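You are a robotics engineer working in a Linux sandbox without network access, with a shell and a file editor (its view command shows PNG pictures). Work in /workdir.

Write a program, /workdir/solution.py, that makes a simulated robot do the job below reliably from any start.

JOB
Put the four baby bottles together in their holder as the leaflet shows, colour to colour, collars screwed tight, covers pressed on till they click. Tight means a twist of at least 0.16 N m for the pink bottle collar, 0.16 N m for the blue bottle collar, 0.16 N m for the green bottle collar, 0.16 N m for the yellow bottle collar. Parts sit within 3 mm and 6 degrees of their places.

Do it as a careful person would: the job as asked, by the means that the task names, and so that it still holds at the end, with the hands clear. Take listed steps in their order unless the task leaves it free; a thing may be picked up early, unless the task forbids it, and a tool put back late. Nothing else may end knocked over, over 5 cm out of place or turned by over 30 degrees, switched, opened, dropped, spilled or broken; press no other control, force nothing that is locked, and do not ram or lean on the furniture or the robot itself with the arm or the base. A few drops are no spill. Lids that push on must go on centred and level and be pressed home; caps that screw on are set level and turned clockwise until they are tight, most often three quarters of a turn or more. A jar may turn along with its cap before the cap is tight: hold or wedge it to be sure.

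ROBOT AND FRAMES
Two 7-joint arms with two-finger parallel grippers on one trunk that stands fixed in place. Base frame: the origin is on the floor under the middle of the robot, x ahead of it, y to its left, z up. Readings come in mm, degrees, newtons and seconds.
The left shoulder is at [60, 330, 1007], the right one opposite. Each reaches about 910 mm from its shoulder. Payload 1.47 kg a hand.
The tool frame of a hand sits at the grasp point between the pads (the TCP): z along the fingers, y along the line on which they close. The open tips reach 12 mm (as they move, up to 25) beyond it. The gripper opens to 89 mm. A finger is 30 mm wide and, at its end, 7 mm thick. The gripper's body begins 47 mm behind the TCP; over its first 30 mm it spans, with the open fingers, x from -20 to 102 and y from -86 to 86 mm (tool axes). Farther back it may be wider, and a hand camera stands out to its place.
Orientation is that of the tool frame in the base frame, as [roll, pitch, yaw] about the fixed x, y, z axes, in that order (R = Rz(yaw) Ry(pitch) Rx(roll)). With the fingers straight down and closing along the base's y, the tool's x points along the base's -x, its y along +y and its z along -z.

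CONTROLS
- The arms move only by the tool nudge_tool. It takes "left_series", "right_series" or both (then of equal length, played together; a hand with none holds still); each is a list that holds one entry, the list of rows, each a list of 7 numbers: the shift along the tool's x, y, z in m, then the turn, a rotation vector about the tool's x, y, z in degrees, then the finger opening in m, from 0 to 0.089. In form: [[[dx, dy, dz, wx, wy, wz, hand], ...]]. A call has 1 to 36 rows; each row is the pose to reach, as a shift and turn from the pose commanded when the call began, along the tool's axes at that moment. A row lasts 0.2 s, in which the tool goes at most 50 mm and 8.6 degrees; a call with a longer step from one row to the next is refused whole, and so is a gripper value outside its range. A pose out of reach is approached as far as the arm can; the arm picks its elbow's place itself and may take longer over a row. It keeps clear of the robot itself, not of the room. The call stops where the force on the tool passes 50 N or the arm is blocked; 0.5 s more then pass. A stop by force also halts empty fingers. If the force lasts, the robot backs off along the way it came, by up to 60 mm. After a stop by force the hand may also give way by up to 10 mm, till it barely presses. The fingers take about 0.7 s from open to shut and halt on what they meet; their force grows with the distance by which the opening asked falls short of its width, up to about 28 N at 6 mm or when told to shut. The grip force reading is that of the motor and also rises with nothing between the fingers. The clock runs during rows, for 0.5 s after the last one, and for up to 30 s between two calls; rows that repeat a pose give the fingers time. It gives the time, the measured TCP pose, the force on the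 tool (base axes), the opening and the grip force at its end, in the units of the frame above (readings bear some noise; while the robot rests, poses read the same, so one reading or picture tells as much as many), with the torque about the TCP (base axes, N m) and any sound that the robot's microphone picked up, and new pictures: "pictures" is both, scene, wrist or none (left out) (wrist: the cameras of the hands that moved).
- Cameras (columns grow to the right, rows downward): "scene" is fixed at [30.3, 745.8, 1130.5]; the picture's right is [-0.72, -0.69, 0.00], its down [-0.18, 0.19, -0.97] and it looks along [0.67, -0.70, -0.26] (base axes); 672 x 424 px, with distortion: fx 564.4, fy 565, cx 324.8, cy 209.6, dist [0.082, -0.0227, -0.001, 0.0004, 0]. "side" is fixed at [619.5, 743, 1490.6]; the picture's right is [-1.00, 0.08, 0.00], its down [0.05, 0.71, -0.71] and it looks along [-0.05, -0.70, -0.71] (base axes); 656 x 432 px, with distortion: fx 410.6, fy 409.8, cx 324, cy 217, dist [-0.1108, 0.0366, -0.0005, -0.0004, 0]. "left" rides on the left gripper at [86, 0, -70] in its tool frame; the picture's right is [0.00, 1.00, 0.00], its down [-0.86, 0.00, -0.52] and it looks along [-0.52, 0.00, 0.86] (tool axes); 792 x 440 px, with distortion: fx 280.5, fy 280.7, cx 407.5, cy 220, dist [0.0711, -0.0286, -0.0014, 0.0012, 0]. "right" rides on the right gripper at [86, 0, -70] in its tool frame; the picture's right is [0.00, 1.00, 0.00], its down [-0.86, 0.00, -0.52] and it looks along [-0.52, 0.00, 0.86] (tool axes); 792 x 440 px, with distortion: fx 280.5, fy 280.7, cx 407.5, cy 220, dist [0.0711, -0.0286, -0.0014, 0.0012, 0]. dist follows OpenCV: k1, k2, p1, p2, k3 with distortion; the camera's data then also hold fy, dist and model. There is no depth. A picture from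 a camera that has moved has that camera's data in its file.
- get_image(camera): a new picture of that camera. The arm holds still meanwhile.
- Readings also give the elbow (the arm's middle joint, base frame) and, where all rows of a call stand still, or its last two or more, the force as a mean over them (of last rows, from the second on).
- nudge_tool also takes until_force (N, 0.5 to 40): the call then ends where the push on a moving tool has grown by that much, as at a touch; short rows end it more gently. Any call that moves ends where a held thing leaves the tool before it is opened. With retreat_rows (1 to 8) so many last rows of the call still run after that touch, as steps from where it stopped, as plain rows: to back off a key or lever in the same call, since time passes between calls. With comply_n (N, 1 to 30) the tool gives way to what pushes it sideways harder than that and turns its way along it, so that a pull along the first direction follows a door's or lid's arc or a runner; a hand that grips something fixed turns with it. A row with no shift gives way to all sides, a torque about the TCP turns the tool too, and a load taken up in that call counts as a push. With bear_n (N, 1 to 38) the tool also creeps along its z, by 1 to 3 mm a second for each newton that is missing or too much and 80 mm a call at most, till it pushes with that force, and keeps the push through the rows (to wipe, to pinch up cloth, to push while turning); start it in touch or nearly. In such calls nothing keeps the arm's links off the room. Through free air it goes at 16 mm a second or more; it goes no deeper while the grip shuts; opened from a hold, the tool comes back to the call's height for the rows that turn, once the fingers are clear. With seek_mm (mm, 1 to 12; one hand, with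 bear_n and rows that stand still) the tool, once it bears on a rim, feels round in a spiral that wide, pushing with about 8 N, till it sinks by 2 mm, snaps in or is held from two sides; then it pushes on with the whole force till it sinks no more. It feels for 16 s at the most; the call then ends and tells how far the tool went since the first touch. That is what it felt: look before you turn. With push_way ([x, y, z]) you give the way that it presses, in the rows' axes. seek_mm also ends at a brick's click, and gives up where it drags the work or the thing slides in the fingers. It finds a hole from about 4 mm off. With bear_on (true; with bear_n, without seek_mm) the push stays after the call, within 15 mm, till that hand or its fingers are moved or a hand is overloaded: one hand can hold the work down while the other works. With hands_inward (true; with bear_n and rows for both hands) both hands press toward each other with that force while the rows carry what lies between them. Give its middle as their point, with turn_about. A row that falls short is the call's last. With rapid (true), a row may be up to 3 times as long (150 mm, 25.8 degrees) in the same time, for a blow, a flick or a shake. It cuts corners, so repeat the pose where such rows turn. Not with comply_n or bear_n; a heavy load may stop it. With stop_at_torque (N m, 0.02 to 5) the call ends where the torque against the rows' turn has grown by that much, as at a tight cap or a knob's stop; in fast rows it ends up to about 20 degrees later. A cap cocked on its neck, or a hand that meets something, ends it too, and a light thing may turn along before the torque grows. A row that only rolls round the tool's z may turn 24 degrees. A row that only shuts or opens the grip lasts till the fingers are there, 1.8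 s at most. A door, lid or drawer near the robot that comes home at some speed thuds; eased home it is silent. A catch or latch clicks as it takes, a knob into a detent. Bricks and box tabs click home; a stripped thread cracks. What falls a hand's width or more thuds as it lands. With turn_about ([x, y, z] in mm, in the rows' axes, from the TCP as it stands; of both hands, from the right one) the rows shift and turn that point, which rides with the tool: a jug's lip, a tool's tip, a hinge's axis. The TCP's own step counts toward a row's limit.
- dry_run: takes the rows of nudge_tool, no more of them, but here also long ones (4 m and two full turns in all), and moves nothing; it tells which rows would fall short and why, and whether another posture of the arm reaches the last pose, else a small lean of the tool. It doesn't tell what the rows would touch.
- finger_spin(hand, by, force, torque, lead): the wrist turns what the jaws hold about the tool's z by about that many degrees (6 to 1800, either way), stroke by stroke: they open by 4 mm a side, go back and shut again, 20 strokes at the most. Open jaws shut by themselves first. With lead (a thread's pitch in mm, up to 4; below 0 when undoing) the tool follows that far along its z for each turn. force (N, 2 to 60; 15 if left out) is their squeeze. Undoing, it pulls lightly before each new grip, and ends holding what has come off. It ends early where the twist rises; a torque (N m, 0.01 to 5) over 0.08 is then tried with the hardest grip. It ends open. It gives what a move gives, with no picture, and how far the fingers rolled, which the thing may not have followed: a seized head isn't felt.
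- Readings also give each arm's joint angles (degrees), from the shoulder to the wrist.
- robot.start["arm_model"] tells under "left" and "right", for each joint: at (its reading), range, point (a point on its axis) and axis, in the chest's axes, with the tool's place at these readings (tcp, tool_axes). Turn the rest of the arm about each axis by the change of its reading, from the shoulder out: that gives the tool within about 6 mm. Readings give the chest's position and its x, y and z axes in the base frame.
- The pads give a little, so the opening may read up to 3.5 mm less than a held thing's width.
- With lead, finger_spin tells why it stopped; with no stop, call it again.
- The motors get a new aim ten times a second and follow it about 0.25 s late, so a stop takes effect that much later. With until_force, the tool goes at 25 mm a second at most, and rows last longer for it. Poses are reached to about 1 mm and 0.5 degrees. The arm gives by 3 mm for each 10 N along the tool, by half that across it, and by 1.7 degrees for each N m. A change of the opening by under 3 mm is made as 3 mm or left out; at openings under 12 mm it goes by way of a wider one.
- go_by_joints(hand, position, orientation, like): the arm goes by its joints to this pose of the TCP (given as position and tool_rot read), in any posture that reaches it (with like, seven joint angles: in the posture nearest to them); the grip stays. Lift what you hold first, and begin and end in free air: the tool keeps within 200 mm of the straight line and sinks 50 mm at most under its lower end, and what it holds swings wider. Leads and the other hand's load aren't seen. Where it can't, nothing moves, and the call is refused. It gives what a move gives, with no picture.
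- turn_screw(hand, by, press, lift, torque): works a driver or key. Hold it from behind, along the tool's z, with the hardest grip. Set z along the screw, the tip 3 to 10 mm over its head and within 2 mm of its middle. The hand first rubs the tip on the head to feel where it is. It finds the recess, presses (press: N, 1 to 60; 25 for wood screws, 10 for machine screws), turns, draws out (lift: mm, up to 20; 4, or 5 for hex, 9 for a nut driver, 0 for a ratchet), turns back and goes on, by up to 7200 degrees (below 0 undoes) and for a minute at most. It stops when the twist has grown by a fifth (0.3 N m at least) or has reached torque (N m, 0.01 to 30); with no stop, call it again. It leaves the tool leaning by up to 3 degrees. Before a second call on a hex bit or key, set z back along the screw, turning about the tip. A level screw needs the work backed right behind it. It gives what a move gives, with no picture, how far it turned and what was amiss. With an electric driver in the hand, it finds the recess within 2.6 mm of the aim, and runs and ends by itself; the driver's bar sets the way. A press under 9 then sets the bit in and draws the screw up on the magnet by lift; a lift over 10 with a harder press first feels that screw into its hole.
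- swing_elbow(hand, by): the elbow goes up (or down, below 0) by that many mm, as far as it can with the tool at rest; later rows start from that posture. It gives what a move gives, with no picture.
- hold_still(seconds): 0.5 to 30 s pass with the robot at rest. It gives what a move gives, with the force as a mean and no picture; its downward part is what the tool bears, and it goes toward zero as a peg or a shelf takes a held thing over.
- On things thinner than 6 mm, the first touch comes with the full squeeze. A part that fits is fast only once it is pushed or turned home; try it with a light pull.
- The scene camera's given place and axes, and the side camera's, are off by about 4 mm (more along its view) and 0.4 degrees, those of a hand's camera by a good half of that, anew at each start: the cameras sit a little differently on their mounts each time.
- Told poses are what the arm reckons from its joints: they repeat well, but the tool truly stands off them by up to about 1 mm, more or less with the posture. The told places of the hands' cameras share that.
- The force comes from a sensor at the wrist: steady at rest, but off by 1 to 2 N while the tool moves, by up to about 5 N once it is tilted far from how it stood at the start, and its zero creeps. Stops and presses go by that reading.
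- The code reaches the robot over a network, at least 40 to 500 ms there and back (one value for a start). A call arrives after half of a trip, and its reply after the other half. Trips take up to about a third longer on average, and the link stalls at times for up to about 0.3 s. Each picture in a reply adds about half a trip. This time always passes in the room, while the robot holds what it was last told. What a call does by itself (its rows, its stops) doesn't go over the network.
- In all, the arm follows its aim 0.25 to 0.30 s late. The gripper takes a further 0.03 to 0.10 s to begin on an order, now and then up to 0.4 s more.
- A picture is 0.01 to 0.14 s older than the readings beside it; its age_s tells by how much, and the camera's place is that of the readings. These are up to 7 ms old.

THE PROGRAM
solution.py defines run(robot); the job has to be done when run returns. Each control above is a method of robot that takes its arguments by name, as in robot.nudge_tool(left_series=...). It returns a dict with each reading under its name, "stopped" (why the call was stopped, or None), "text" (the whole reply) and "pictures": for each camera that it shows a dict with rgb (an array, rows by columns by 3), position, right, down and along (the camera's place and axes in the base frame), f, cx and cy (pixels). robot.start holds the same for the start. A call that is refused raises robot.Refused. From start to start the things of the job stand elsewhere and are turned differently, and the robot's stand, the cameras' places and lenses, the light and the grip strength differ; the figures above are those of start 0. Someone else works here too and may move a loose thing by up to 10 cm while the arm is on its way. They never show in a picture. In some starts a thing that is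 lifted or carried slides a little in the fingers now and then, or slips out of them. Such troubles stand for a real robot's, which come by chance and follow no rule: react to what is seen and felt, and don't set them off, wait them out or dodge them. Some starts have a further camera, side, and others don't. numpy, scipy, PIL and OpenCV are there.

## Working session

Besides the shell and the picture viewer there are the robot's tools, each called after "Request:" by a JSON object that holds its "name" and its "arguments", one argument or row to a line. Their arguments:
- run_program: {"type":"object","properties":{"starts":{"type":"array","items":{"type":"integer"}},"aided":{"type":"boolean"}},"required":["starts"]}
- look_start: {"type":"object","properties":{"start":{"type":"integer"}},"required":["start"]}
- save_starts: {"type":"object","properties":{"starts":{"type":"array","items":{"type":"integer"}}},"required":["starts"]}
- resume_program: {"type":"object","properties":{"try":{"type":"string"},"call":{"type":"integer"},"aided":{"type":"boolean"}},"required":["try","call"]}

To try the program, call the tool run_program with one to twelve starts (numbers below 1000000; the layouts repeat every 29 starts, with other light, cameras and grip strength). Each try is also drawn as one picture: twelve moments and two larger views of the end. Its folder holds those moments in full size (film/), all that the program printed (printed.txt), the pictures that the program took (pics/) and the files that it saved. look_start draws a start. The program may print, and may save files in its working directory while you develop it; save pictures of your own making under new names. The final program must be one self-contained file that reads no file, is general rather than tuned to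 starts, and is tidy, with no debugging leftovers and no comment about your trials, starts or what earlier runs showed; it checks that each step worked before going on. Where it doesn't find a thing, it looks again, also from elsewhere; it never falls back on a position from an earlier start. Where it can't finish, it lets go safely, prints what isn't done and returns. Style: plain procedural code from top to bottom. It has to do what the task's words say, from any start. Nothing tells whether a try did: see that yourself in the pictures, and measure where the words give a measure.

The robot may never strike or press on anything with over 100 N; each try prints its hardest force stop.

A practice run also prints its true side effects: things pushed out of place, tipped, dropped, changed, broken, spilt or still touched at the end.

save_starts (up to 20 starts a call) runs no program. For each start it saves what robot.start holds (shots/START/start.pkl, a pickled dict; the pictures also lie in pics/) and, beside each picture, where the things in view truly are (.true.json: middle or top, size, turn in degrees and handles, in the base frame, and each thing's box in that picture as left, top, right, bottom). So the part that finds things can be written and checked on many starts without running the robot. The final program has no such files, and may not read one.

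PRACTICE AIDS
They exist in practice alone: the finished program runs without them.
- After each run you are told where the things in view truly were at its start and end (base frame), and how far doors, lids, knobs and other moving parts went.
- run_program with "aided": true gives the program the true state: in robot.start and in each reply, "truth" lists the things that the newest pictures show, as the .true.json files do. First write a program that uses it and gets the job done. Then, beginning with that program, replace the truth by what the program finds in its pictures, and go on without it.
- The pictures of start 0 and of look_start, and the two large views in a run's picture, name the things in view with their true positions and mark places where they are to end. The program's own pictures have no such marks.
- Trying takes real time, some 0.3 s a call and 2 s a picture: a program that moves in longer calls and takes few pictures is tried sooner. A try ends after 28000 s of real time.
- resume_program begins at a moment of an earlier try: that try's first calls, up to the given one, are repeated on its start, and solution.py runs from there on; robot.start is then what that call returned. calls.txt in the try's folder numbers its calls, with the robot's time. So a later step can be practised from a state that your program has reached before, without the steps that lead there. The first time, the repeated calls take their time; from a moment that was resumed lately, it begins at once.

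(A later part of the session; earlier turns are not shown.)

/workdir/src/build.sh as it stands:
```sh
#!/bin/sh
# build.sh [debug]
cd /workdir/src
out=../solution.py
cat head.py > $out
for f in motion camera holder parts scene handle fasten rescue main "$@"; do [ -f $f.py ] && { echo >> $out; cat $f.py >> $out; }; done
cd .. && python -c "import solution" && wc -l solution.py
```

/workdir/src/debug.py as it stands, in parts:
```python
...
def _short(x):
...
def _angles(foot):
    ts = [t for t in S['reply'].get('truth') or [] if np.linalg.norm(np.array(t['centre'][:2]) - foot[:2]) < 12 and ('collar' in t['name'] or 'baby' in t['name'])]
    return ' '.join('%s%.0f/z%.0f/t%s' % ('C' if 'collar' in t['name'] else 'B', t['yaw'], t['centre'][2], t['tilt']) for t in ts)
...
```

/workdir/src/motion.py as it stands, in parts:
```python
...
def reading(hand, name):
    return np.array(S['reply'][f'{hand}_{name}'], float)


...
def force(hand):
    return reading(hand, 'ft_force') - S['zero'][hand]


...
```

```bash
cd /workdir; cat src/handle.py src/fasten.py src/debug.py; cat tmp/dv.py tmp/mkres.sh tmp/b2.py; grep -n -i "snap\|click\|heard\|press" runs/024_start33/printed.txt | head
```

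```text
# ---------------------------------------------------------------- taking and leaving parts

def room_at(pose, opening, posts):
    """How freely the open hand stands at a pose: 0 with room to spare, less when it is tight, -inf where it would touch."""
    spaces = clearances(gripper_points(opening) @ pose[1].T + pose[0], posts)
    return -np.sum(np.maximum(1 - spaces / 10, 0) ** 2) if spaces.min() > .5 else -np.inf


def best_yaw(hand, foot, lean, grip, posts):
    """The worth and the yaw of the best grasp at foot that the arm can also lift over everything."""
    options = [(-np.inf, 0)]
    for turn in (0, 15, -15, 30, -30, 45, -45, 60, -60, 75, -75, 90, -90):
        pose = grasp_pose(foot, bearing(hand, foot) + turn, lean, grip)
        top = raised(pose, max(S['tallest'] + 10 - foot[2], 0))
        if max(options)[0] < -abs(turn) / 40 and min(spare_reach(hand, *pose), spare_reach(hand, *top)) > RESERVE:
            options.append((room_at(pose, grip['open'], posts) - abs(turn) / 40, bearing(hand, foot) + turn))
    return max(options)


def plan_move(part, goal):
    """The best hand, lean and yaws to take a standing part and leave it with its foot at goal; None if there is no way."""
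    S['tallest'] = obstacles()[:, 3].max()
    ends = [(foot, obstacles(part, foot)) for foot in (part['foot'], goal)]
    plans = []
    for hand, lean in product(HANDS, range(14, 43, 2)):
        (first, take_yaw), (last, leave_yaw) = (best_yaw(hand, foot, lean, GRIP[part['kind']], posts) for foot, posts in ends)
        worth = first + last - lean / 10 - .3 * (hand != S['busy']) - np.linalg.norm(goal - part['foot']) / 400
        plans.append(dict(worth=worth, part=part, goal=goal, hand=hand, lean=lean, take_yaw=take_yaw, leave_yaw=leave_yaw))
    best = max(plans, key=lambda plan: plan['worth'])
    return best if best['worth'] > -np.inf else None


def neighbours_in_place(view, part):
    """Whether the loose parts round a part are still where they were, as far as the view shows them."""
    return all(seen_again([view], other, 6) for other in S['loose']
               if other is not part and np.linalg.norm((other['foot'] - part['foot'])[:2]) < 190 and in_plain_view(view, other, known_parts()))


def forget(part):
    for parts in (S['loose'], *S['stacks'].values()):
        parts[:] = [other for other in parts if other is not part]


def holding(hand, grip):
    return grip['gaps'][0] < reading(hand, 'finger_gap') < grip['gaps'][1]


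def in_tool_frame(hand, part):
    """A part that the pads have centred between them, in the tool's frame."""
    position, rotation = measured(hand)
    axis = part['axis'] @ rotation * [1, 0, 1]
    return dict(part, foot=(part['foot'] - position) @ rotation * [1, 0, 1], axis=axis / np.linalg.norm(axis))


def in_base_frame(hand, load):
    """The part in the hand, squashed as the grip squashes it."""
    position, rotation = measured(hand)
    dent = 1 - reading(hand, 'finger_gap') / GRIP[load['kind']]['width'] if PART[load['kind']]['soft'] else 0
    return dict(load, foot=position + rotation @ load['foot'], axis=rotation @ load['axis'],
                squash=np.eye(3) - dent * np.outer(rotation[:, 1], rotation[:, 1]))


def take(hand, part, pose_for, grip):
    """Grip a part after two looks at it, pose_for giving the grasp pose. Returns it in the tool's frame, or None."""
    pose = pose_for(part)
    view = look(hand, way_over(hand, pose)[:2], opening=89)
    found = seen_again([view], part, 12)
    if not found or not (S['fresh'] or neighbours_in_place(view, part)):
        return None
    S['fresh'], pose = False, pose_for(found)
    over = max(post[3] for post in posts_of(found)) + 14 - (gripper_points(grip['width']) @ pose[1].T + pose[0])[:, 2].min()
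    stay(hand, opening=grip['open'])
    view = look(hand, [raised(pose, over)])
    if in_plain_view(view, part, known_parts()):
        found = seen_again([view], found, 10)
    if not found:
        return None
    pose = pose_for(found)
    if np.linalg.norm((pose[0] - S['aim'][hand][0])[:2]) > 1.5:
        move(hand, [raised(pose, over)])
    if move(hand, [pose], step=8, until_force=6) or measured(hand)[0][2] < pose[0][2] + 3:
        stay(hand, opening=0)
        if holding(hand, grip):
            forget(part)
            return in_tool_frame(hand, found)
        stay(hand, opening=grip['open'])
    move(hand, [raised(pose, over)])
    return None


def rise_needed(pose, load, posts):
    """How much higher than at a pose the hand has to be, to keep itself and its load 8 mm from everything."""
    circle = np.array([[0, 0, 0]] + [turn_z(angle)[:, 0] for angle in range(0, 360, 30)])
    hull = np.concatenate([circle * radius + height * UP for radius, height in SHAPE[load['kind']]['rings']])
    points = np.vstack([gripper_points(GRIP[load['kind']]['width']), hull @ frame_of(load['axis']).T + load['foot']]) @ pose[1].T + pose[0]
    aside, above = post_distances(points, posts)
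    return max(0, 8 - min(above[aside < 8].min(initial=8), points[:, 2].min() - table_height()))


def carry_way(hand, load, goal):
    """Poses from the hand to over a goal pose, on a straight line that is arched over what stands in the way."""
    poses, posts = [S['aim'][hand]] + poses_between(S['aim'][hand], goal, 14), obstacles()
    heights = maximum_filter(np.array([pose[0][2] + rise_needed(pose, load, posts) for pose in poses]), 3)
    heights = np.minimum(np.maximum.accumulate(heights), np.maximum.accumulate(heights[::-1])[::-1])
    for i in range(len(heights) - 2, -1, -1):
        heights[i] = max(heights[i], heights[i + 1] - 14)
    return [raised(pose, height - pose[0][2]) for pose, height in zip(poses, heights)]


def pose_with(load, foot, rotation):
    """The tool pose that puts the load's foot at a place."""
    return foot - rotation @ load['foot'], rotation


def hover_over(load, foot, rotation):
    pose = pose_with(load, foot, rotation)
    return raised(pose, rise_needed(pose, load, obstacles()))


def bring_near(hand, load, foot, rotation, grip):
    """Carry the load to just short of a place and see how it now sits in the fingers. Returns it and the view, or None if it is lost."""
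    hover = hover_over(load, foot, rotation)
    short = hover[0] - 40 * outward(hand, foot), rotation
    for _ in range(2):
        view = look(hand, carry_way(hand, load, short), step=25)
        if not holding(hand, grip):
            return None, view
        if np.linalg.norm((measured(hand)[0] - short[0])[:2]) < 15:
            break
        move(hand, way_over(hand, short)[:2], step=25)
    found = find_held(view, in_base_frame(hand, load))
    return (in_tool_frame(hand, found) if merit(found) > .8 else load), view


def lower(hand, load, foot, rotation):
    """Let the load down over a place till it touches. Returns by how much it then stands too high; -inf with no touch."""
    pose = pose_with(load, foot, rotation)
    move(hand, carry_way(hand, load, hover_over(load, foot, rotation)), step=25)
    if np.linalg.norm((measured(hand)[0] - pose[0])[:2]) > 5 or move(hand, [raised(pose, -7)], step=4, until_force=3):
        return -np.inf
    return measured(hand)[0][2] - pose[0][2]


def seat_load(hand, load, foot, rotation):
    """Let the load into its seat, feeling for it if it stops on a rim; False if it doesn't get there."""
    high = lower(hand, load, foot, rotation)
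    slack = PART[load['kind']]['slack']
    if high > .7 * slack and load['kind'] != 'teat' and holding(hand, GRIP[load['kind']]):
        stay(hand, 3, bear_n=7, seek_mm=5)
        high = measured(hand)[0][2] - pose_with(load, foot, rotation)[0][2]
    return -6 < high < slack and holding(hand, GRIP[load['kind']])


def let_go(hand, grip, part):
    """Open the fingers, rise, and look for the part that they held; None if it isn't about there."""
    stay(hand, opening=grip['open'])
    view = look(hand, [raised(S['aim'][hand], PART[part['kind']]['tall'] - grip['height'] + 44)])
    return seen_again([view], part, 12)


def free_spots(radius):
    """Places on the table with that much room round them, the roomiest and most central first."""
    spots = S['holder'][:3] - [140, 0, HOLDER_HEIGHT] + grid(400, 20)
    spots = spots[(inside_table(spots, S['outline']) > radius + 10) & (spots[:, 0] < S['holder'][0] + 40)]
    room = post_distances(spots, obstacles())[0].min(1)
    order = np.argsort(np.abs(spots[:, 1]) / 12 - np.minimum(room, radius + 30))
    return spots[order][room[order] > radius]


def put_aside(hand, load):
    """Stand the load on a free place of the table, with the hand leaning as it does."""
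    grip, lean = GRIP[load['kind']], yaw_and_lean(S['aim'][hand][1])[1]
    for spot in free_spots(PART[load['kind']]['radius'] + 8)[:60]:
        worth, yaw = best_yaw(hand, spot, lean, grip, obstacles(near=spot))
        if worth > -np.inf:
            lower(hand, load, spot, attitude(yaw, lean))
            break
    stay(hand, opening=grip['open'])
    move(hand, [raised(S['aim'][hand], 70)])

# ---------------------------------------------------------------- screwing and pressing

def bear(hand, foot, yaws, grip, push):
    """Push down with the grip on the upright line through foot while turning through yaws; False if the arm was stopped.

    The arm bows outward under a push, so it aims inward by a part of that."""
    height, lean = S['aim'][hand][0][2], yaw_and_lean(S['aim'][hand][1])[1]
    centre = foot - BOW * push * outward(hand, foot)
    poses = [grasp_pose(centre, yaw, lean, grip) for yaw in yaws]
    return send(hand, [(np.r_[position[:2], height], rotation, S['opening'][hand]) for position, rotation in poses], bear_n=push)


def ease(hand, foot, grip):
    """Take the push off and bring the bottle upright again."""
    for _ in range(2):
        if bear(hand, foot, [yaw_and_lean(S['aim'][hand][1])[0]] * 7, grip, 1):
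            break


def twist(hand, foot, rest):
    """The twist that holds the hand back from turning clockwise about the upright line through foot."""
    return (reading(hand, 'ft_torque') - rest + np.cross(measured(hand)[0] - foot, force(hand)) / 1000)[2]


def land_on_ledge(hand, foot, yaw, lean):
    """Swing to a yaw and set the fingertips on a collar's ledge. Returns whether they got there, and how high its foot seems to be."""
    grip = GRIP['ledge']
    swing = np.linspace(yaw_and_lean(S['aim'][hand][1])[0], yaw, 13)
    move(hand, [grasp_pose(foot + 3.5 * UP, turn, lean, grip) for turn in swing], opening=grip['open'])
    stay(hand, opening=grip['width'])
    S['zero'][hand] = reading(hand, 'ft_force').clip(-4, 4)
    if not holding(hand, grip):
        stay(hand, opening=grip['open'])
        return False, foot[2] + 3
    pose = grasp_pose(foot, yaw, lean, grip)
    touched = not move(hand, [raised(pose, -6)], step=.8, until_force=3)
    return touched, foot[2] + measured(hand)[0][2] - pose[0][2]


def stroke(hand, foot, yaws, push):
    """Grip the collar over its ledge and turn it through the yaws, wedging its bottle. Returns the twists felt at those reached."""
    grip, rest, twists, centre = GRIP['ledge'], reading(hand, 'ft_torque'), [], foot
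    stay(hand, opening=grip['width'] - 7)
    if holding(hand, grip):
        if bear(hand, foot, [yaws[0]] * 8, grip, push):
            for start, end in zip(yaws, yaws[1:]):
                centre = centre + outward(hand, foot) * np.clip((WEDGE_OUT + force(hand) @ outward(hand, foot)) / 7, -.8, .8)
                if not (holding(hand, grip) and bear(hand, centre, np.linspace(start, end, 5)[1:], grip, push)):
                    break
                twists.append(twist(hand, foot, rest))
        ease(hand, foot, grip)
    stay(hand, opening=grip['open'])
    return np.array(twists)


def screw_tight(collar):
    """Turn a collar down till its twist tells that it is tight; False if it doesn't get there."""
    foot, span, grip = collar['foot'].copy(), 44, GRIP['ledge']

    def reaches(hand, lean):
        poses = [grasp_pose(foot, bearing(hand, foot) + turn, lean, grip) for turn in (-span, 0, span)]
        return min(spare_reach(hand, *pose) for pose in poses) > RESERVE

    lean, _, hand = min(((lean, hand != S['busy'], hand) for hand, lean in product(HANDS, range(20, 41, 2)) if reaches(hand, lean)),
                        default=(40, 0, S['busy']))
    use(hand)
    yaws = bearing(hand, foot) + np.linspace(span, -span, 5)
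    move(hand, way_over(hand, raised(grasp_pose(foot, yaws[0], lean, grip), 30)), opening=grip['open'])
    tight_height, push, free, felt = table_height() + TIGHT_SEAT, WEDGE_DOWN, [], 0
    for _ in range(20):
        landed, height = land_on_ledge(hand, foot, yaws[0], lean)
        foot[2] = np.clip(height, tight_height - 2, tight_height + 12)
        twists = stroke(hand, foot, yaws, push) if landed else np.zeros(0)
        if len(twists) == len(yaws) - 1 and len(free) < 5:
            free.append(twists)
        idle = np.median(free, axis=0).clip(-.08, .06) if free else np.zeros(len(yaws))
        felt += np.sum(twists - idle[:len(twists)] > TIGHT_TWIST)
        if felt >= 3:
            break
    collar['foot'] = np.r_[foot[:2], np.clip(foot[2], tight_height, None)]
    seen = let_go(hand, grip, collar)
    collar['foot'] = seen['foot'] if seen else collar['foot']
    return felt > 0 and foot[2] < tight_height + 2.5


def press(hand, foot, grip, pushes):
    """Push a cover home, harder each time till it clicks; False if it doesn't."""
    S['heard'] = ''
    for push in pushes:
        if not clicked():
            bear(hand, foot, [yaw_and_lean(S['aim'][hand][1])[0]] * 10, grip, push)
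    ease(hand, foot, grip)
    return clicked()


def press_top(cover):
    """Push a cover home with the fingertips on its top."""
    top = cover['foot'] + PART['cover']['tall'] * UP
    hand = min(HANDS, key=lambda hand: np.linalg.norm(top - S['shoulder'][hand]))
    use(hand)
    pose = touch_pose(hand, top)
    move(hand, way_over(hand, raised(pose, 12)), opening=GRIP['tips']['open'])
    S['zero'][hand] = reading(hand, 'ft_force').clip(-4, 4)
    home = not move(hand, [raised(pose, -7)], step=2, until_force=3) and press(hand, top, GRIP['tips'], (28, 34, 38))
    move(hand, [raised(pose, 30)])
    return home


def clicked():
    return 'snap' in S['heard'] or 'click' in S['heard']

import pickle as _pickle, time as _time
_LOG = []
def _short(x):
    if isinstance(x, dict):
        if 'worth' in x: return 'plan %s %s %s w%.1f lean %d yaw %.0f %.0f' % (x['hand'], _short(x['part']), _short(x['goal']), x['worth'], x['lean'], x['take_yaw'], x['leave_yaw'])
        if 'kind' in x: return '%s/%s%s%s%s' % (x['kind'], (x['colour'] or '')[:2], _short(x['foot']), '' if x['axis'][2] > .999 else 'ax' + _short(x['axis'] * 10), ' f%.2f' % x['fit'] if 'fit' in x else '')
        return '{}'
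    if isinstance(x, np.ndarray): return '(' + ' '.join(('%.2f' if np.abs(x).max() < .6 else '%.1f') % v for v in x.ravel()[:6]) + ')' if x.ndim else '%.1f' % x
    if isinstance(x, (list, tuple)): return '[' + ', '.join(_short(v) for v in x[:6]) + ']'
    if isinstance(x, float): return '%.2f' % x
    return str(x)
def _true(part):
    names = dict(bottle='baby bottle', vent='vent', teat='bottle teat', collar='collar', cover='cover')
    ts = [t for t in S.get('truth', []) if names[part['kind']] in t['name'] and (part['colour'] or '') in t['name']]
    if not ts: return ''
    mid = part['foot'] + part['axis'] * PART[part['kind']]['tall'] / 2
    t = min(ts, key=lambda t: np.linalg.norm(t['centre'] - mid))
    return ' T%s t%s' % (_short(mid - t['centre']), t['tilt'])
def _trace(name, args=(), hand=True):
    f = globals()[name]
    def g(*a, **k):
        r = f(*a, **k); h = S['busy'] or 'left'
        extra = ' gap %.1f F%s' % (reading(h, 'finger_gap'), _short(force(h))) if hand else ''
        out = r[0] if name == 'bring_near' else r
        if isinstance(out, dict) and 'kind' in out: extra += _true(in_base_frame(h, out) if name in ('take', 'bring_near') else out)
        print('%d %.0f' % (S.get('calls', 0), S['reply']['time_s']), name, *[_short(a[i]) for i in args], '->', _short(out) + extra, S['heard'][-30:] if name in ('press', 'seat_load', 'screw_tight') else '', flush=True)
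        return r
    globals()[name] = g
for _n, _a, _h in (('feel_holder', (0,), 1), ('plan_step', (0, 1), 0), ('take', (), 1), ('bring_near', (), 1), ('lower', (), 1), ('seat_load', (), 1), ('let_go', (), 0), ('neighbours_in_place', (), 0),
                   ('stroke', (1,), 1), ('screw_tight', (), 0), ('press', (3,), 1), ('press_top', (), 1), ('put_aside', (), 0), ('put_on', (), 0)):
    _trace(_n, _a, _h)
_send, _make_view, _survey, _run, _seen_again = send, make_view, survey, run, seen_again
def send(hand, rows, **o):
    r = _send(hand, rows, **o); S['calls'] = S.get('calls', 2) + 1
    if S['reply'].get('truth'): S['truth'] = S['reply']['truth']
    st = S['reply']['stopped']
    if st and not ('until_force' in o and 'force on the tool changed' in st): print('   STOP', S['calls'], st[:150], _short(measured(hand)[0]), _short(force(hand)), S['heard'][-40:])
    return r
def make_view(hand, picture, tool, gap):
    import sys
    pic = dict(picture); pic['png'] = cv2.imencode('.png', np.asarray(pic.pop('rgb'))[:, :, ::-1])[1]
    v = _make_view(hand, picture, tool, gap); v['n'] = len(_LOG)
    _LOG.append(dict(tag=sys._getframe(2).f_code.co_name + '/' + sys._getframe(3).f_code.co_name, hand=hand, pic=pic, truth=S['reply'].get('truth'), pose=tool, gap=gap, time=S['reply']['time_s'], call=S.get('calls'),
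                     state=_pickle.dumps({k: v for k, v in S.items() if k not in ('robot', 'reply', 'truth')})))
    return v
def seen_again(views, part, reach):
    r = _seen_again(views, part, reach)
    if r is None and len(views) == 1: print('   UNSEEN pic', views[0]['n'], _short(part), '->', _short(home_in([for_kind(v, part['kind']) for v in views], part, reach)))
    return r
def survey():
    t = _time.process_time(); _survey()
    print('%d %.0f' % (S['calls'], S['reply']['time_s']), 'SURVEY pic', len(_LOG), 'cpu %.0f' % (_time.process_time() - t), len(S['loose']), 'loose of', len(missing_parts()), {c: len(s) for c, s in S['stacks'].items()}, 'holder', _short(S['holder']), 'bias', _short(S['bias']['right']))
    print('   ', *[_short(p) for p in sorted(S['loose'], key=lambda p: ORDER.index(p['kind']))])
def run(robot):
    try: _run(robot)
    finally: _pickle.dump(_LOG, open('log.pkl', 'wb'))

_twist, _land = twist, land_on_ledge
def _angles(foot):
    ts = [t for t in S['reply'].get('truth') or [] if np.linalg.norm(np.array(t['centre'][:2]) - foot[:2]) < 12 and ('collar' in t['name'] or 'baby' in t['name'])]
    return ' '.join('%s%.0f/z%.0f/t%s' % ('C' if 'collar' in t['name'] else 'B', t['yaw'], t['centre'][2], t['tilt']) for t in ts)
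def twist(hand, foot, rest):
    r = _twist(hand, foot, rest)
    if _angles(foot): print('      tw %.2f gap %.1f F%s' % (r, reading(hand, 'finger_gap'), _short(force(hand))), _angles(foot))
    return r
def land_on_ledge(hand, foot, yaw, lean):
    r = _land(hand, foot, yaw, lean)
    if not r[0]: print('   NO LEDGE', _short(foot), 'gap %.1f' % reading(hand, 'finger_gap'), _angles(foot))
    return r
# dev helper for logs of the full program (debug build)
import sys,os,time,pickle; sys.path.insert(0,'/workdir/tmp')
for _f in ('head','motion','camera','holder','parts','scene','handle','fasten','rescue','main'):
    if os.path.exists(f'/workdir/src/{_f}.py'): exec(compile(open(f'/workdir/src/{_f}.py').read(),f'/workdir/src/{_f}.py','exec'))
np.set_printoptions(precision=2,suppress=True,linewidth=200)
def load(run): return pickle.load(open(f'/workdir/runs/{run}/log.pkl','rb'))
def state(e):
    S.clear(); S.update(pickle.loads(e['state']))
def V(e):
    c=dict(e['pic']); c['rgb']=cv2.imdecode(c['png'],1)[:,:,::-1].copy()
    v=make_view(e['hand'],c,e['pose'],e['gap']); v['rgb']=c['rgb']; return v
def crop(v,P,half,out=300):
    u=project(v,P); s=out/(2*half*v['focal'][0]/((P-v['eye'])@v['axes'][:,2]))
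    M=np.array([[s,0,out/2-s*u[0]],[0,s,out/2-s*u[1]]])
    return cv2.warpAffine(v['rgb'],M,(out,out),flags=cv2.INTER_CUBIC),M
def overlay(v,parts,half=40,out=380,gain=1.4):
    im,M=crop(v,middle_of(parts[0]),half,out); im=cv2.convertScaleAbs(im,alpha=gain)
    for p,col in zip(parts,[(0,255,0),(255,255,0),(0,255,255)]*4):
        pts=appearance(v,p)[0]; px=project(v,pts); ok=in_sight(v,pts,px)
        for q,o in zip(px,ok): cv2.circle(im,tuple(((M@[*q,1])*8).round().astype(int)),8,col if o else (255,0,0),-1,cv2.LINE_AA,3)
    return im
def sheet(ims,cols,name):
    h=max(i.shape[0] for i in ims); w=max(i.shape[1] for i in ims)
    out=np.zeros((h*((len(ims)-1)//cols+1),w*cols,3),np.uint8)
    for k,i in enumerate(ims): out[k//cols*h:k//cols*h+i.shape[0],k%cols*w:k%cols*w+i.shape[1]]=i
    cv2.imwrite(name,out[:,:,::-1])
#!/bin/sh
# mkres.sh RUN PICINDEX body.py : debug build whose run() restores the state of that picture and then runs body()
cd /workdir; src/build.sh debug >/dev/null
python - "$@" <<'P'
import sys,pickle,base64
run,i,body=sys.argv[1],int(sys.argv[2]),sys.argv[3]
e=pickle.load(open(f'/workdir/runs/{run}/log.pkl','rb'))[i]
open('/workdir/solution.py','a').write(open(body).read()+f'''
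def run(robot):
    import base64
    S.clear(); S.update(_pickle.loads(base64.b64decode({base64.b64encode(e['state'])!r}))); S.update(robot=robot, reply=robot.start)
    try: body()
    finally: _pickle.dump(_LOG, open('log.pkl', 'wb'))
''')
print('resume',run,'call',e['call'],e['tag'])
P
python -c "import solution"

def body():
    stack = S['stacks']['pink']
    stack.append(dict(seated_part('collar', 'pink'), foot=np.array([752.4, 221.8, 838.6])))
    fasten(stack)
    plan = plan_step('cover', 'pink'); hand = plan['hand']; grip = GRIP['cover']; use(hand)
    load = take(hand, plan['part'], lambda found: grasp_pose(found['foot'], plan['take_yaw'], plan['lean'], grip), grip)
    seat = seat_on(hand, load, 'pink', attitude(plan['leave_yaw'], plan['lean']))
    stack.append(let_go(hand, grip, seated_part('cover', 'pink')))
    fasten(stack)
    survey()
    for colour in ('yellow',):
        put_on(plan_step('collar', colour), colour); fasten(S['stacks'][colour])
    survey()
50:264 617 press [28, 34, 38] -> True gap 16.5 F(-0.2 -0.2 2.1) heard: snap
51:265 619 press_top -> True gap 16.5 F(-0.30 -0.10 -0.20) 
```

```bash
cd /workdir; python - <<'E'
import re
s=open('src/debug.py').read()
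s=s.replace("""    if _angles(foot): print('      tw %.2f gap %.1f F%s' % (r, reading(hand, 'finger_gap'), _short(force(hand))), _angles(foot))
""","""    if _angles(foot) and r > .1: print('      tw %.2f gap %.1f F%s' % (r, reading(hand, 'finger_gap'), _short(force(hand))), _angles(foot))
""")
open('src/debug.py','w').write(s)
E
src/build.sh debug
```

```text
1242 solution.py
```

Request:
{"name": "run_program", "arguments": {
  "starts": [39,40,41,42],
  "aided": true
}}

```text
start 39: the program ran to its end; ended at 1511 s after 625 calls; force stops 0; side effects: none; picture: runs/025_start39/film.png
truly, at the start (base frame, mm): pink baby bottle middle [710.0, 293.0, 789.0], turned -70.0 degrees; vent tube middle [734.0, -132.0, 784.0], turned -101.0 degrees; bottle teat middle [636.0, 208.0, 760.0], turned -86.0 degrees; blue baby bottle middle [564.0, 413.0, 789.0], turned -121.0 degrees; vent tube middle [722.0, -197.0, 784.0], turned -101.0 degrees; bottle teat middle [652.0, 136.0, 760.0], turned -106.0 degrees; green baby bottle middle [612.0, 330.0, 789.0], turned -88.0 degrees; vent tube middle [799.0, -144.0, 784.0], turned -101.0 degrees; bottle teat middle [621.0, 69.0, 760.0], turned -120.0 degrees; yellow baby bottle middle [723.0, 410.0, 789.0], turned -57.0 degrees; vent tube middle [787.0, -209.0, 784.0], turned -101.0 degrees; bottle teat middle [652.0, -6.0, 760.0], turned -76.0 degrees; pink bottle collar middle [554.0, 60.0, 752.0], turned -91.0 degrees; pink teat cover middle [639.0, -117.0, 762.0], turned -83.0 degrees; blue bottle collar middle [558.0, 234.0, 752.0], turned -80.0 degrees; blue teat cover middle [551.0, -100.0, 762.0], turned -87.0 degrees
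truly, at the end (base frame, mm): pink baby bottle middle [751.0, 223.0, 794.0], turned -174.0 degrees; vent tube middle [751.0, 223.0, 818.0], turned -162.0 degrees; bottle teat middle [751.0, 223.0, 868.0], turned -168.0 degrees; blue baby bottle middle [750.0, 142.0, 794.0], turned 101.0 degrees; vent tube middle [751.0, 65.0, 818.0], turned 172.0 degrees; bottle teat middle [750.0, 142.0, 868.0], turned 156.0 degrees; green baby bottle middle [751.0, 65.0, 794.0], turned 144.0 degrees; vent tube middle [750.0, 142.0, 818.0], turned -179.0 degrees; bottle teat middle [751.0, 65.0, 868.0], turned 137.0 degrees; yellow baby bottle middle [752.0, -12.0, 794.0], turned 177.0 degrees; vent tube middle [752.0, -12.0, 818.0], turned -180.0 degrees; bottle teat middle [752.0, -12.0, 868.0], turned -166.0 degrees; pink bottle collar middle [751.0, 223.0, 845.0], turned -42.0 degrees; pink teat cover middle [751.0, 223.0, 873.0], turned -55.0 degrees; blue bottle collar middle [750.0, 142.0, 845.0], turned -71.0 degrees; blue teat cover middle [750.0, 142.0, 873.0], turned -60.0 degrees
17.8 740.2) f1.09 (751.9 221.7 852.2) w-2.3 lean 14 yaw -38 -9 
571 1347 neighbours_in_place -> True 
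575 1356 take -> cover/pi(-7.3 -0.0 31.8)ax(2.4 -0.0 -9.7) f1.01 gap 41.3 F(0.0 0.1 0.6) T(-0.7 0.0 -0.3) t0 
576 1363 bring_near -> cover/pi(-4.4 0.0 30.1)ax(2.4 0.0 -9.7) f0.75 gap 41.3 F(0.00 0.00 0.00) T(2.2 -0.7 3.0) t0 
578 1368 lower -> 6.40 gap 46.5 F(0.40 -0.10 0.10) 
579 1386 seat_load -> True gap 46.5 F(0.3 -3.1 8.4) 
582 1393 press [20, 27] -> True gap 46.9 F(1.7 -2.4 2.6) heard: snap
584 1397 let_go -> cover/pi(751.4 222.8 852.2) f0.83 T(0.4 -0.2 1.7) t0 
584 1397 put_on -> True 
584 1397 plan_step cover blue -> plan left cover/bl(550.9 -99.8 740.2) f1.00 (750.7 142.3 852.2) w-2.2 lean 14 yaw -41 -15 
585 1401 neighbours_in_place -> True 
589 1409 take -> cover/bl(-7.0 0.0 32.7)ax(2.4 -0.0 -9.7) f1.01 gap 41.3 F(-0.3 0.5 2.5) T(-0.36 0.19 -0.29) t0 
590 1416 bring_near -> cover/bl(-5.0 0.0 31.8)ax(2.4 0.0 -9.7) f0.75 gap 41.3 F(0.00 0.00 0.00) T(1.3 -0.3 1.1) t0 
592 1421 lower -> 0.92 gap 46.5 F(0.00 0.00 0.20) 
592 1421 seat_load -> True gap 46.5 F(0.00 0.00 0.20) 
595 1429 press [20, 27] -> True gap 46.5 F(0.9 0.3 2.1) heard: snap
597 1432 let_go -> cover/bl(750.8 141.8 852.2) f0.83 T(0.8 -0.2 1.7) t0 
597 1432 put_on -> True 
597 1432 plan_step cover green -> plan left cover/gr(561.7 -239.2 740.2) f0.92 (751.5 65.1 852.2) w-2.9 lean 18 yaw -49 -21 
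598 1436 neighbours_in_place -> True 
602 1445 take -> cover/gr(-8.5 -0.0 33.5)ax(3.1 -0.0 -9.5) f1.06 gap 42.3 F(-0.5 0.1 2.6) 
603 1452 bring_near -> cover/gr(-7.4 0.0 33.2)ax(3.1 -0.0 -9.5) f0.93 gap 42.3 F(0.00 0.00 0.00) 
605 1458 lower -> 0.10 gap 47.9 F(0.0 0.2 0.8) 
605 1458 seat_load -> True gap 47.9 F(0.0 0.2 0.8) 
608 1465 press [20, 27] -> True gap 47.9 F(0.6 -0.4 1.9) heard: snap
610 1468 let_go -> cover/gr(751.0 64.4 852.2) f0.85 
610 1468 put_on -> True 
610 1468 plan_step cover yellow -> plan right cover/ye(635.2 -198.5 740.2) f1.06 (751.4 -13.7 852.2) w-2.7 lean 18 yaw 13 25 
612 1476 neighbours_in_place -> True 
616 1485 take -> cover/ye(-8.2 0.0 33.1)ax(3.1 -0.0 -9.5) f1.08 gap 42.0 F(-0.20 -0.20 0.20) 
617 1490 bring_near -> cover/ye(-7.5 0.0 32.4)ax(3.1 -0.0 -9.5) f0.88 gap 42.0 F(0.00 0.00 0.00) 
619 1496 lower -> 0.68 gap 47.2 F(0.2 0.2 0.7) 
619 1496 seat_load -> True gap 47.2 F(0.2 0.2 0.7) 
622 1503 press [20, 27] -> True gap 47.6 F(0.6 1.7 2.3) heard: snap
624 1506 let_go -> cover/ye(752.2 -12.3 852.2) f0.83 
624 1506 put_on -> True 
All four bottles are put together.

start 40: the program ran to its end; ended at 1342 s after 610 calls; force stops 0; side effects: none; picture: runs/025_start40/film.png
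truly, at the start (base frame, mm): pink baby bottle middle [719.0, 315.0, 789.0], turned -80.0 degrees; vent tube middle [725.0, -168.0, 784.0], turned -88.0 degrees; bottle teat middle [672.0, 226.0, 760.0], turned -75.0 degrees; blue baby bottle middle [628.0, 416.0, 789.0], turned -76.0 degrees; vent tube middle [728.0, -234.0, 784.0], turned -88.0 degrees; bottle teat middle [656.0, 124.0, 760.0], turned -70.0 degrees; green baby bottle middle [551.0, 290.0, 789.0], turned -96.0 degrees; vent tube middle [791.0, -165.0, 784.0], turned -88.0 degrees; bottle teat middle [668.0, 48.0, 760.0], turned -78.0 degrees; yellow baby bottle middle [812.0, 422.0, 789.0], turned -87.0 degrees; vent tube middle [793.0, -231.0, 784.0], turned -88.0 degrees; bottle teat middle [618.0, -14.0, 760.0], turned -58.0 degrees; pink bottle collar middle [571.0, 60.0, 752.0], turned -73.0 degrees; pink teat cover middle [648.0, -114.0, 762.0], turned -78.0 degrees; blue bottle collar middle [564.0, 216.0, 752.0], turned -86.0 degrees; blue teat cover middle [565.0, -118.0, 762.0], turned -75.0 degrees
truly, at the end (base frame, mm): pink baby bottle middle [751.0, 222.0, 794.0], turned 161.0 degrees; vent tube middle [751.0, 222.0, 818.0], turned -158.0 degrees; bottle teat middle [751.0, 145.0, 868.0], turned -174.0 degrees; blue baby bottle middle [752.0, 145.0, 794.0], turned 154.0 degrees; vent tube middle [752.0, -11.0, 818.0], turned -173.0 degrees; bottle teat middle [751.0, 222.0, 868.0], turned -159.0 degrees; green baby bottle middle [750.0, 65.0, 794.0], turned 154.0 degrees; vent tube middle [752.0, 145.0, 818.0], turned -156.0 degrees; bottle teat middle [750.0, 65.0, 868.0], turned -164.0 degrees; yellow baby bottle middle [751.0, -12.0, 794.0], turned 141.0 degrees; vent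 tube middle [750.0, 65.0, 818.0], turned -161.0 degrees; bottle teat middle [751.0, -11.0, 868.0], turned -156.0 degrees; pink bottle collar middle [751.0, 222.0, 845.0], turned -37.0 degrees; pink teat cover middle [751.0, 222.0, 873.0], turned -52.0 degrees; blue bottle collar middle [752.0, 145.0, 845.0], turned -71.0 degrees; blue teat cover middle [752.0, 145.0, 873.0], turned -48.0 degrees
.9 740.2) f1.04 (750.7 223.0 852.2) w-2.3 lean 14 yaw -37 -9 
558 1205 neighbours_in_place -> True 
562 1213 take -> cover/pi(-7.6 0.0 32.1)ax(2.4 -0.0 -9.7) f0.99 gap 42.1 F(-0.10 0.00 0.40) T(-0.5 1.7 -0.3) t0 
563 1220 bring_near -> cover/pi(-6.4 0.0 31.2)ax(2.4 0.0 -9.7) f0.78 gap 42.1 F(0.00 0.00 0.00) T(0.1 1.4 2.0) t0 
565 1225 lower -> 0.99 gap 47.3 F(-0.1 0.1 0.6) 
565 1225 seat_load -> True gap 47.3 F(-0.1 0.1 0.6) 
568 1232 press [20, 27] -> True gap 47.3 F(0.9 0.1 2.7) heard: snap
570 1235 let_go -> cover/pi(750.3 223.0 852.2) f0.79 T(-0.7 1.0 1.7) t0 
570 1235 put_on -> True 
570 1235 plan_step cover blue -> plan left cover/bl(564.7 -117.6 740.2) f0.84 (751.3 146.2 852.2) w-2.4 lean 14 yaw -42 -15 
571 1239 neighbours_in_place -> True 
575 1248 take -> cover/bl(-7.6 0.0 31.6)ax(2.4 -0.0 -9.7) f0.94 gap 42.9 F(-0.30 0.00 -0.10) T(0.4 2.0 -0.3) t0 
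576 1254 bring_near -> cover/bl(-7.3 0.0 31.5)ax(2.4 0.0 -9.7) f0.80 gap 42.9 F(0.00 0.00 0.00) T(-1.0 1.5 0.1) t0 
578 1259 lower -> -0.15 gap 48.1 F(-0.1 0.2 1.1) 
578 1259 seat_load -> True gap 48.1 F(-0.1 0.2 1.1) 
580 1264 press [20, 27] -> True gap 48.1 F(0.9 0.2 2.6) heard: snap
582 1267 let_go -> cover/bl(751.2 145.7 852.2) f0.68 T(-0.8 0.7 1.7) t0 
582 1267 put_on -> True 
582 1267 plan_step cover green -> plan left cover/gr(565.3 -225.5 740.2) f0.77 (750.6 66.1 852.2) w-2.5 lean 16 yaw -48 -21 
583 1271 neighbours_in_place -> True 
587 1279 take -> cover/gr(-8.0 0.0 32.5)ax(2.7 -0.0 -9.6) f0.97 gap 42.1 F(0.10 0.10 -0.10) 
588 1286 bring_near -> cover/gr(-7.7 0.0 32.1)ax(2.7 0.0 -9.6) f0.77 gap 42.1 F(0.00 0.00 0.00) 
590 1291 lower -> -0.17 gap 47.3 F(0.1 -0.2 0.7) 
590 1291 seat_load -> True gap 47.3 F(0.1 -0.2 0.7) 
593 1298 press [20, 27] -> True gap 47.6 F(0.9 -0.3 2.7) heard: snap
595 1302 let_go -> cover/gr(749.8 66.2 852.2) f0.72 
595 1302 put_on -> True 
595 1302 plan_step cover yellow -> plan right cover/ye(651.0 -221.8 740.2) f1.07 (751.4 -10.2 852.2) w-2.9 lean 20 yaw 10 25 
597 1309 neighbours_in_place -> True 
601 1317 take -> cover/ye(-9.1 0.0 32.6)ax(3.5 -0.0 -9.4) f1.06 gap 42.1 F(-0.20 0.20 -0.20) 
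602 1322 bring_near -> cover/ye(-7.3 0.0 31.5)ax(3.5 -0.0 -9.4) f0.86 gap 42.1 F(0.00 0.00 0.00) 
604 1327 lower -> 1.38 gap 47.3 F(-0.1 0.3 0.7) 
604 1327 seat_load -> True gap 47.3 F(-0.1 0.3 0.7) 
607 1334 press [20, 27] -> True gap 47.3 F(0.5 0.5 2.8) heard: snap
609 1337 let_go -> cover/ye(751.0 -10.5 852.2) f0.84 
609 1337 put_on -> True 
All four bottles are put together.

start 41: the program ran to its end; ended at 1296 s after 620 calls; force stops 1, the hardest at 50 N; side effects: none; picture: runs/025_start41/film.png
truly, at the start (base frame, mm): pink baby bottle middle [731.0, 302.0, 789.0], turned -107.0 degrees; vent tube middle [732.0, -165.0, 784.0], turned -91.0 degrees; bottle teat middle [656.0, 264.0, 760.0], turned -100.0 degrees; blue baby bottle middle [631.0, 402.0, 789.0], turned -95.0 degrees; vent tube middle [731.0, -231.0, 784.0], turned -91.0 degrees; bottle teat middle [670.0, 187.0, 760.0], turned -113.0 degrees; green baby bottle middle [552.0, 299.0, 789.0], turned -78.0 degrees; vent tube middle [798.0, -166.0, 784.0], turned -91.0 degrees; bottle teat middle [648.0, 49.0, 760.0], turned -114.0 degrees; yellow baby bottle middle [745.0, 420.0, 789.0], turned -89.0 degrees; vent tube middle [797.0, -232.0, 784.0], turned -91.0 degrees; bottle teat middle [648.0, -18.0, 760.0], turned -84.0 degrees; pink bottle collar middle [575.0, 66.0, 752.0], turned -86.0 degrees; pink teat cover middle [686.0, -87.0, 762.0], turned -110.0 degrees; blue bottle collar middle [588.0, 226.0, 752.0], turned -87.0 degrees; blue teat cover middle [583.0, -131.0, 762.0], turned -84.0 degrees
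truly, at the end (base frame, mm): pink baby bottle middle [751.0, 222.0, 794.0], turned 141.0 degrees; vent tube middle [750.0, 222.0, 818.0], turned -154.0 degrees; bottle teat middle [751.0, 145.0, 868.0], turned 162.0 degrees; blue baby bottle middle [752.0, 145.0, 794.0], turned 140.0 degrees; vent tube middle [752.0, 67.0, 818.0], turned -160.0 degrees; bottle teat middle [750.0, 222.0, 868.0], turned 144.0 degrees; green baby bottle middle [752.0, 67.0, 794.0], turned 164.0 degrees; vent tube middle [751.0, 145.0, 818.0], turned -160.0 degrees; bottle teat middle [752.0, 67.0, 868.0], turned 160.0 degrees; yellow baby bottle middle [751.0, -11.0, 794.0], turned 138.0 degrees; vent tube middle [750.0, -11.0, 818.0], turned -176.0 degrees; bottle teat middle [750.0, -11.0, 868.0], turned 170.0 degrees; pink bottle collar middle [751.0, 222.0, 845.0], turned -33.0 degrees; pink teat cover middle [751.0, 222.0, 873.0], turned -130.0 degrees; blue bottle collar middle [752.0, 145.0, 845.0], turned -69.0 degrees; blue teat cover middle [752.0, 145.0, 873.0], turned -59.0 degrees
.5 740.5) f0.98 (752.3 223.2 852.5) w-5.4 lean 24 yaw 11 -9 
568 1164 neighbours_in_place -> True 
572 1171 take -> cover/pi(-9.9 0.0 33.5)ax(4.1 -0.0 -9.1) f1.02 gap 42.8 F(0.3 0.1 1.6) T(-0.59 0.28 -0.00) t0 
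573 1178 bring_near -> cover/pi(-9.6 -0.0 33.4)ax(4.1 -0.0 -9.1) f0.97 gap 42.8 F(0.00 0.00 0.00) T(-0.6 0.7 0.6) t0 
575 1183 lower -> -0.13 gap 48.0 F(-0.3 0.4 0.7) 
575 1183 seat_load -> True gap 48.0 F(-0.3 0.4 0.7) 
578 1190 press [20, 27] -> True gap 48.0 F(0.5 -0.1 1.9) heard: snap
580 1193 let_go -> cover/pi(751.8 222.6 852.5) f0.80 T(0.8 0.6 2.0) t0 
580 1193 put_on -> True 
580 1193 plan_step cover blue -> plan left cover/bl(582.6 -129.2 740.5) f0.89 (752.8 145.6 852.5) w-2.4 lean 14 yaw -41 -15 
581 1196 neighbours_in_place -> True 
585 1205 take -> cover/bl(-7.0 -0.0 33.0)ax(2.4 0.0 -9.7) f1.08 gap 41.6 F(0.10 0.00 0.20) T(0.1 0.9 -0.0) t0 
586 1211 bring_near -> cover/bl(-6.4 -0.0 32.5)ax(2.4 -0.0 -9.7) f0.78 gap 41.6 F(0.00 0.00 0.00) T(0.2 0.8 0.9) t0 
588 1216 lower -> 0.13 gap 46.8 F(0.0 0.5 0.9) 
588 1216 seat_load -> True gap 46.8 F(0.0 0.5 0.9) 
591 1223 press [20, 27] -> True gap 46.8 F(0.9 0.2 2.8) heard: snap
593 1226 let_go -> cover/bl(752.2 145.6 852.5) f0.80 T(0.2 0.6 2.0) t0 
593 1226 put_on -> True 
593 1226 plan_step cover green -> plan left cover/gr(553.3 -226.5 740.5) f0.84 (752.5 67.5 852.5) w-2.5 lean 16 yaw -48 -21 
594 1230 neighbours_in_place -> True 
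598 1238 take -> cover/gr(-7.3 0.0 32.8)ax(2.8 0.0 -9.6) f1.10 gap 42.4 F(0.20 0.30 0.30) 
599 1245 bring_near -> cover/gr(-6.6 -0.0 32.1)ax(2.8 0.0 -9.6) f0.87 gap 42.4 F(0.00 0.00 0.00) 
601 1250 lower -> 0.36 gap 47.6 F(-0.3 0.2 0.9) 
601 1250 seat_load -> True gap 47.6 F(-0.3 0.2 0.9) 
603 1254 press [20, 27] -> True gap 47.6 F(0.0 -0.1 2.4) heard: snap
605 1257 let_go -> cover/gr(753.2 67.1 852.5) f0.84 
605 1257 put_on -> True 
605 1257 plan_step cover yellow -> plan right cover/ye(628.4 -234.2 740.5) f1.03 (751.3 -10.2 852.5) w-3.1 lean 20 yaw 10 25 
607 1264 neighbours_in_place -> True 
611 1271 take -> cover/ye(-9.2 -0.0 32.7)ax(3.4 0.0 -9.4) f1.13 gap 42.8 F(-0.3 -0.3 -0.6) 
612 1277 bring_near -> cover/ye(-8.4 -0.0 32.0)ax(3.4 -0.0 -9.4) f0.92 gap 42.8 F(0.00 0.00 0.00) 
614 1281 lower -> 0.66 gap 48.0 F(-0.10 0.20 0.40) 
614 1281 seat_load -> True gap 48.0 F(-0.10 0.20 0.40) 
617 1288 press [20, 27] -> True gap 48.0 F(1.3 0.4 2.8) heard: snap
619 1291 let_go -> cover/ye(751.4 -10.3 852.5) f0.82 
619 1291 put_on -> True 
All four bottles are put together.

start 42: the program ran to its end; ended at 1420 s after 644 calls; force stops 0; side effects: none; picture: runs/025_start42/film.png
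truly, at the start (base frame, mm): pink baby bottle middle [766.0, 303.0, 789.0], turned -102.0 degrees; vent tube middle [749.0, -151.0, 784.0], turned -76.0 degrees; bottle teat middle [677.0, 291.0, 760.0], turned -74.0 degrees; blue baby bottle middle [622.0, 403.0, 789.0], turned -77.0 degrees; vent tube middle [765.0, -215.0, 784.0], turned -76.0 degrees; bottle teat middle [663.0, 191.0, 760.0], turned -89.0 degrees; green baby bottle middle [606.0, 303.0, 789.0], turned -85.0 degrees; vent tube middle [813.0, -135.0, 784.0], turned -76.0 degrees; bottle teat middle [665.0, 71.0, 760.0], turned -89.0 degrees; yellow baby bottle middle [762.0, 418.0, 789.0], turned -109.0 degrees; vent tube middle [829.0, -199.0, 784.0], turned -76.0 degrees; bottle teat middle [661.0, 11.0, 760.0], turned -109.0 degrees; pink bottle collar middle [578.0, 69.0, 752.0], turned -96.0 degrees; pink teat cover middle [675.0, -79.0, 762.0], turned -111.0 degrees; blue bottle collar middle [557.0, 212.0, 752.0], turned -89.0 degrees; blue teat cover middle [566.0, -129.0, 762.0], turned -97.0 degrees
truly, at the end (base frame, mm): pink baby bottle middle [751.0, 221.0, 794.0], turned 139.0 degrees; vent tube middle [751.0, 221.0, 818.0], turned -148.0 degrees; bottle teat middle [750.0, 144.0, 868.0], turned -169.0 degrees; blue baby bottle middle [750.0, 144.0, 794.0], turned 155.0 degrees; vent tube middle [751.0, -12.0, 818.0], turned 125.0 degrees; bottle teat middle [750.0, 65.0, 868.0], turned 168.0 degrees; green baby bottle middle [751.0, 65.0, 794.0], turned 163.0 degrees; vent tube middle [750.0, 144.0, 818.0], turned -147.0 degrees; bottle teat middle [751.0, 221.0, 868.0], turned 171.0 degrees; yellow baby bottle middle [751.0, -12.0, 794.0], turned 43.0 degrees; vent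 tube middle [750.0, 65.0, 818.0], turned -142.0 degrees; bottle teat middle [751.0, -12.0, 868.0], turned 60.0 degrees; pink bottle collar middle [751.0, 221.0, 845.0], turned -64.0 degrees; pink teat cover middle [751.0, 221.0, 873.0], turned -132.0 degrees; blue bottle collar middle [750.0, 144.0, 845.0], turned -70.0 degrees; blue teat cover middle [750.0, 144.0, 873.0], turned -69.0 degrees
740.9) f1.01 (751.6 220.9 852.9) w-3.9 lean 20 yaw 11 -9 
593 1286 neighbours_in_place -> True 
597 1294 take -> cover/pi(-7.7 0.0 33.1)ax(3.4 -0.0 -9.4) f1.04 gap 42.7 F(-0.1 0.1 1.0) T(0.9 -0.4 0.4) t0 
598 1301 bring_near -> cover/pi(-7.7 0.0 32.3)ax(3.4 0.0 -9.4) f0.92 gap 42.7 F(0.00 0.00 0.00) T(-0.0 0.4 2.0) t0 
600 1306 lower -> 0.47 gap 48.0 F(0.2 0.0 1.3) 
600 1306 seat_load -> True gap 48.0 F(0.2 0.0 1.3) 
603 1313 press [20, 27] -> True gap 48.0 F(0.7 -0.4 2.0) heard: snap
605 1316 let_go -> cover/pi(751.7 221.3 852.9) f0.77 T(0.7 0.3 2.4) t0 
605 1316 put_on -> True 
605 1316 plan_step cover blue -> plan left cover/bl(566.5 -129.1 740.9) f0.97 (750.0 144.3 852.9) w-2.4 lean 14 yaw -42 -15 
606 1320 neighbours_in_place -> True 
610 1328 take -> cover/bl(-7.1 -0.0 32.5)ax(2.4 0.0 -9.7) f1.07 gap 42.7 F(0.40 0.00 0.50) T(0.32 0.10 0.41) t0 
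611 1335 bring_near -> cover/bl(-6.4 0.0 32.2)ax(2.4 0.0 -9.7) f0.87 gap 42.7 F(0.00 0.00 0.00) T(0.6 -0.0 1.1) t0 
613 1340 lower -> 0.12 gap 48.0 F(-0.2 0.3 0.9) 
613 1340 seat_load -> True gap 48.0 F(-0.2 0.3 0.9) 
615 1345 press [20, 27] -> True gap 48.0 F(0.4 -0.8 3.0) heard: snap
617 1348 let_go -> cover/bl(750.3 144.1 852.9) f0.79 T(0.3 0.1 2.4) t0 
617 1348 put_on -> True 
617 1348 plan_step cover green -> plan left cover/gr(573.7 -238.2 740.9) f0.97 (751.7 65.8 852.9) w-3.0 lean 20 yaw -48 -21 
618 1352 neighbours_in_place -> True 
622 1360 take -> cover/gr(-9.1 0.0 32.9)ax(3.5 -0.0 -9.4) f1.12 gap 42.5 F(-0.30 0.10 0.10) 
623 1367 bring_near -> cover/gr(-8.3 0.0 32.3)ax(3.5 -0.0 -9.4) f0.91 gap 42.5 F(0.00 0.00 0.00) 
625 1372 lower -> 0.40 gap 47.3 F(-0.20 -0.20 -0.10) 
625 1372 seat_load -> True gap 47.3 F(-0.20 -0.20 -0.10) 
628 1380 press [20, 27] -> True gap 47.3 F(0.9 -0.4 2.2) heard: snap
630 1383 let_go -> cover/gr(750.9 65.1 852.9) f0.85 
630 1383 put_on -> True 
630 1383 plan_step cover yellow -> plan right cover/ye(664.3 -188.5 740.9) f1.12 (751.0 -12.9 852.9) w-2.7 lean 18 yaw 13 25 
632 1390 neighbours_in_place -> True 
636 1398 take -> cover/ye(-8.4 -0.0 33.1)ax(3.1 0.0 -9.5) f1.08 gap 42.0 F(-0.2 0.1 2.3) 
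637 1403 bring_near -> cover/ye(-6.8 -0.0 32.6)ax(3.1 0.0 -9.5) f0.83 gap 42.0 F(0.00 0.00 0.00) 
639 1408 lower -> 0.68 gap 46.8 F(0.10 0.20 0.50) 
639 1408 seat_load -> True gap 46.8 F(0.10 0.20 0.50) 
641 1413 press [20, 27] -> True gap 46.8 F(0.1 0.0 2.3) heard: snap
643 1416 let_go -> cover/ye(751.8 -13.0 852.9) f0.88 
643 1416 put_on -> True 
All four bottles are put together.
```

```bash
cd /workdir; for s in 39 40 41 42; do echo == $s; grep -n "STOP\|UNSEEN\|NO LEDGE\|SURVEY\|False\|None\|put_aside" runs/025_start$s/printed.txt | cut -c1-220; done
```

```text
== 39
3:26 85 SURVEY pic 16 cpu 26 20 loose of 20 {'pink': 0, 'blue': 0, 'green': 0, 'yellow': 0} holder (751.0 104.5 769.7 -0.1) bias (1.2 0.5 0.6)
102:   UNSEEN pic 65 collar/pi(554.2 59.3 740.2) f1.20 -> collar/pi(549.1 55.8 740.2) f0.09
103:151 421 take -> None gap 64.0 F(0.00 0.00 0.00) 
104:151 421 put_on -> False 
105:160 450 SURVEY pic 74 cpu 10 8 loose of 8 {'pink': 3, 'blue': 3, 'green': 3, 'yellow': 3} holder (751.0 104.5 769.7 -0.1) bias (1.2 0.5 0.6)
== 40
3:26 83 SURVEY pic 16 cpu 26 20 loose of 20 {'pink': 0, 'blue': 0, 'green': 0, 'yellow': 0} holder (750.5 106.2 769.7 0.1) bias (-0.1 -1.0 0.5)
== 41
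3:26 79 SURVEY pic 16 cpu 26 20 loose of 20 {'pink': 0, 'blue': 0, 'green': 0, 'yellow': 0} holder (751.3 105.3 770.0 -0.3) bias (-1.1 -0.2 0.5)
113:   STOP 225 stopped in row 4 (left hand): the force on the tool passed its limit at 50 N (the readings are from after the stop); the commanded pose is now the mea (754.4 219.4 878.3) (-2.5 0.3 2.3) 
141:   STOP 344 stopped in row 1 (right hand): the held thing left the tool; the commanded pose is now the measured one (753.4 -9.5 885.0) (0.10 -0.20 0.10) 
187:   STOP 531 stopped in row 1 (left hand): the held thing left the tool; the commanded pose is now the measured one (755.4 67.5 886.2) (-0.4 -0.1 0.8) 
== 42
3:26 82 SURVEY pic 16 cpu 26 20 loose of 20 {'pink': 0, 'blue': 0, 'green': 0, 'yellow': 0} holder (751.4 104.7 770.4 0.2) bias (-0.8 0.4 -0.1)
73:116 327 seat_load -> False gap 7.7 F(-0.3 -0.2 2.0) 
120:   STOP 245 stopped in row 1 (left hand): the held thing left the tool; the commanded pose is now the measured one (753.2 222.8 878.6) (-0.9 0.1 1.0) 
191:   STOP 519 stopped in row 1 (left hand): the held thing left the tool; the commanded pose is now the measured one (755.2 67.0 888.2) (-0.20 -0.10 0.30) 
194:   STOP 535 stopped in row 1 (left hand): the held thing left the tool; the commanded pose is now the measured one (754.4 67.1 887.2) (-0.5 0.0 0.7) 
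197:   STOP 551 stopped in row 1 (left hand): the held thing left the tool; the commanded pose is now the measured one (755.7 66.8 886.7) (0.1 0.8 1.1) 
199:   STOP 556 stopped in row 1 (left hand): the held thing left the tool; the commanded pose is now the measured one (755.2 66.3 886.8) (-0.30 0.50 0.40) 
```

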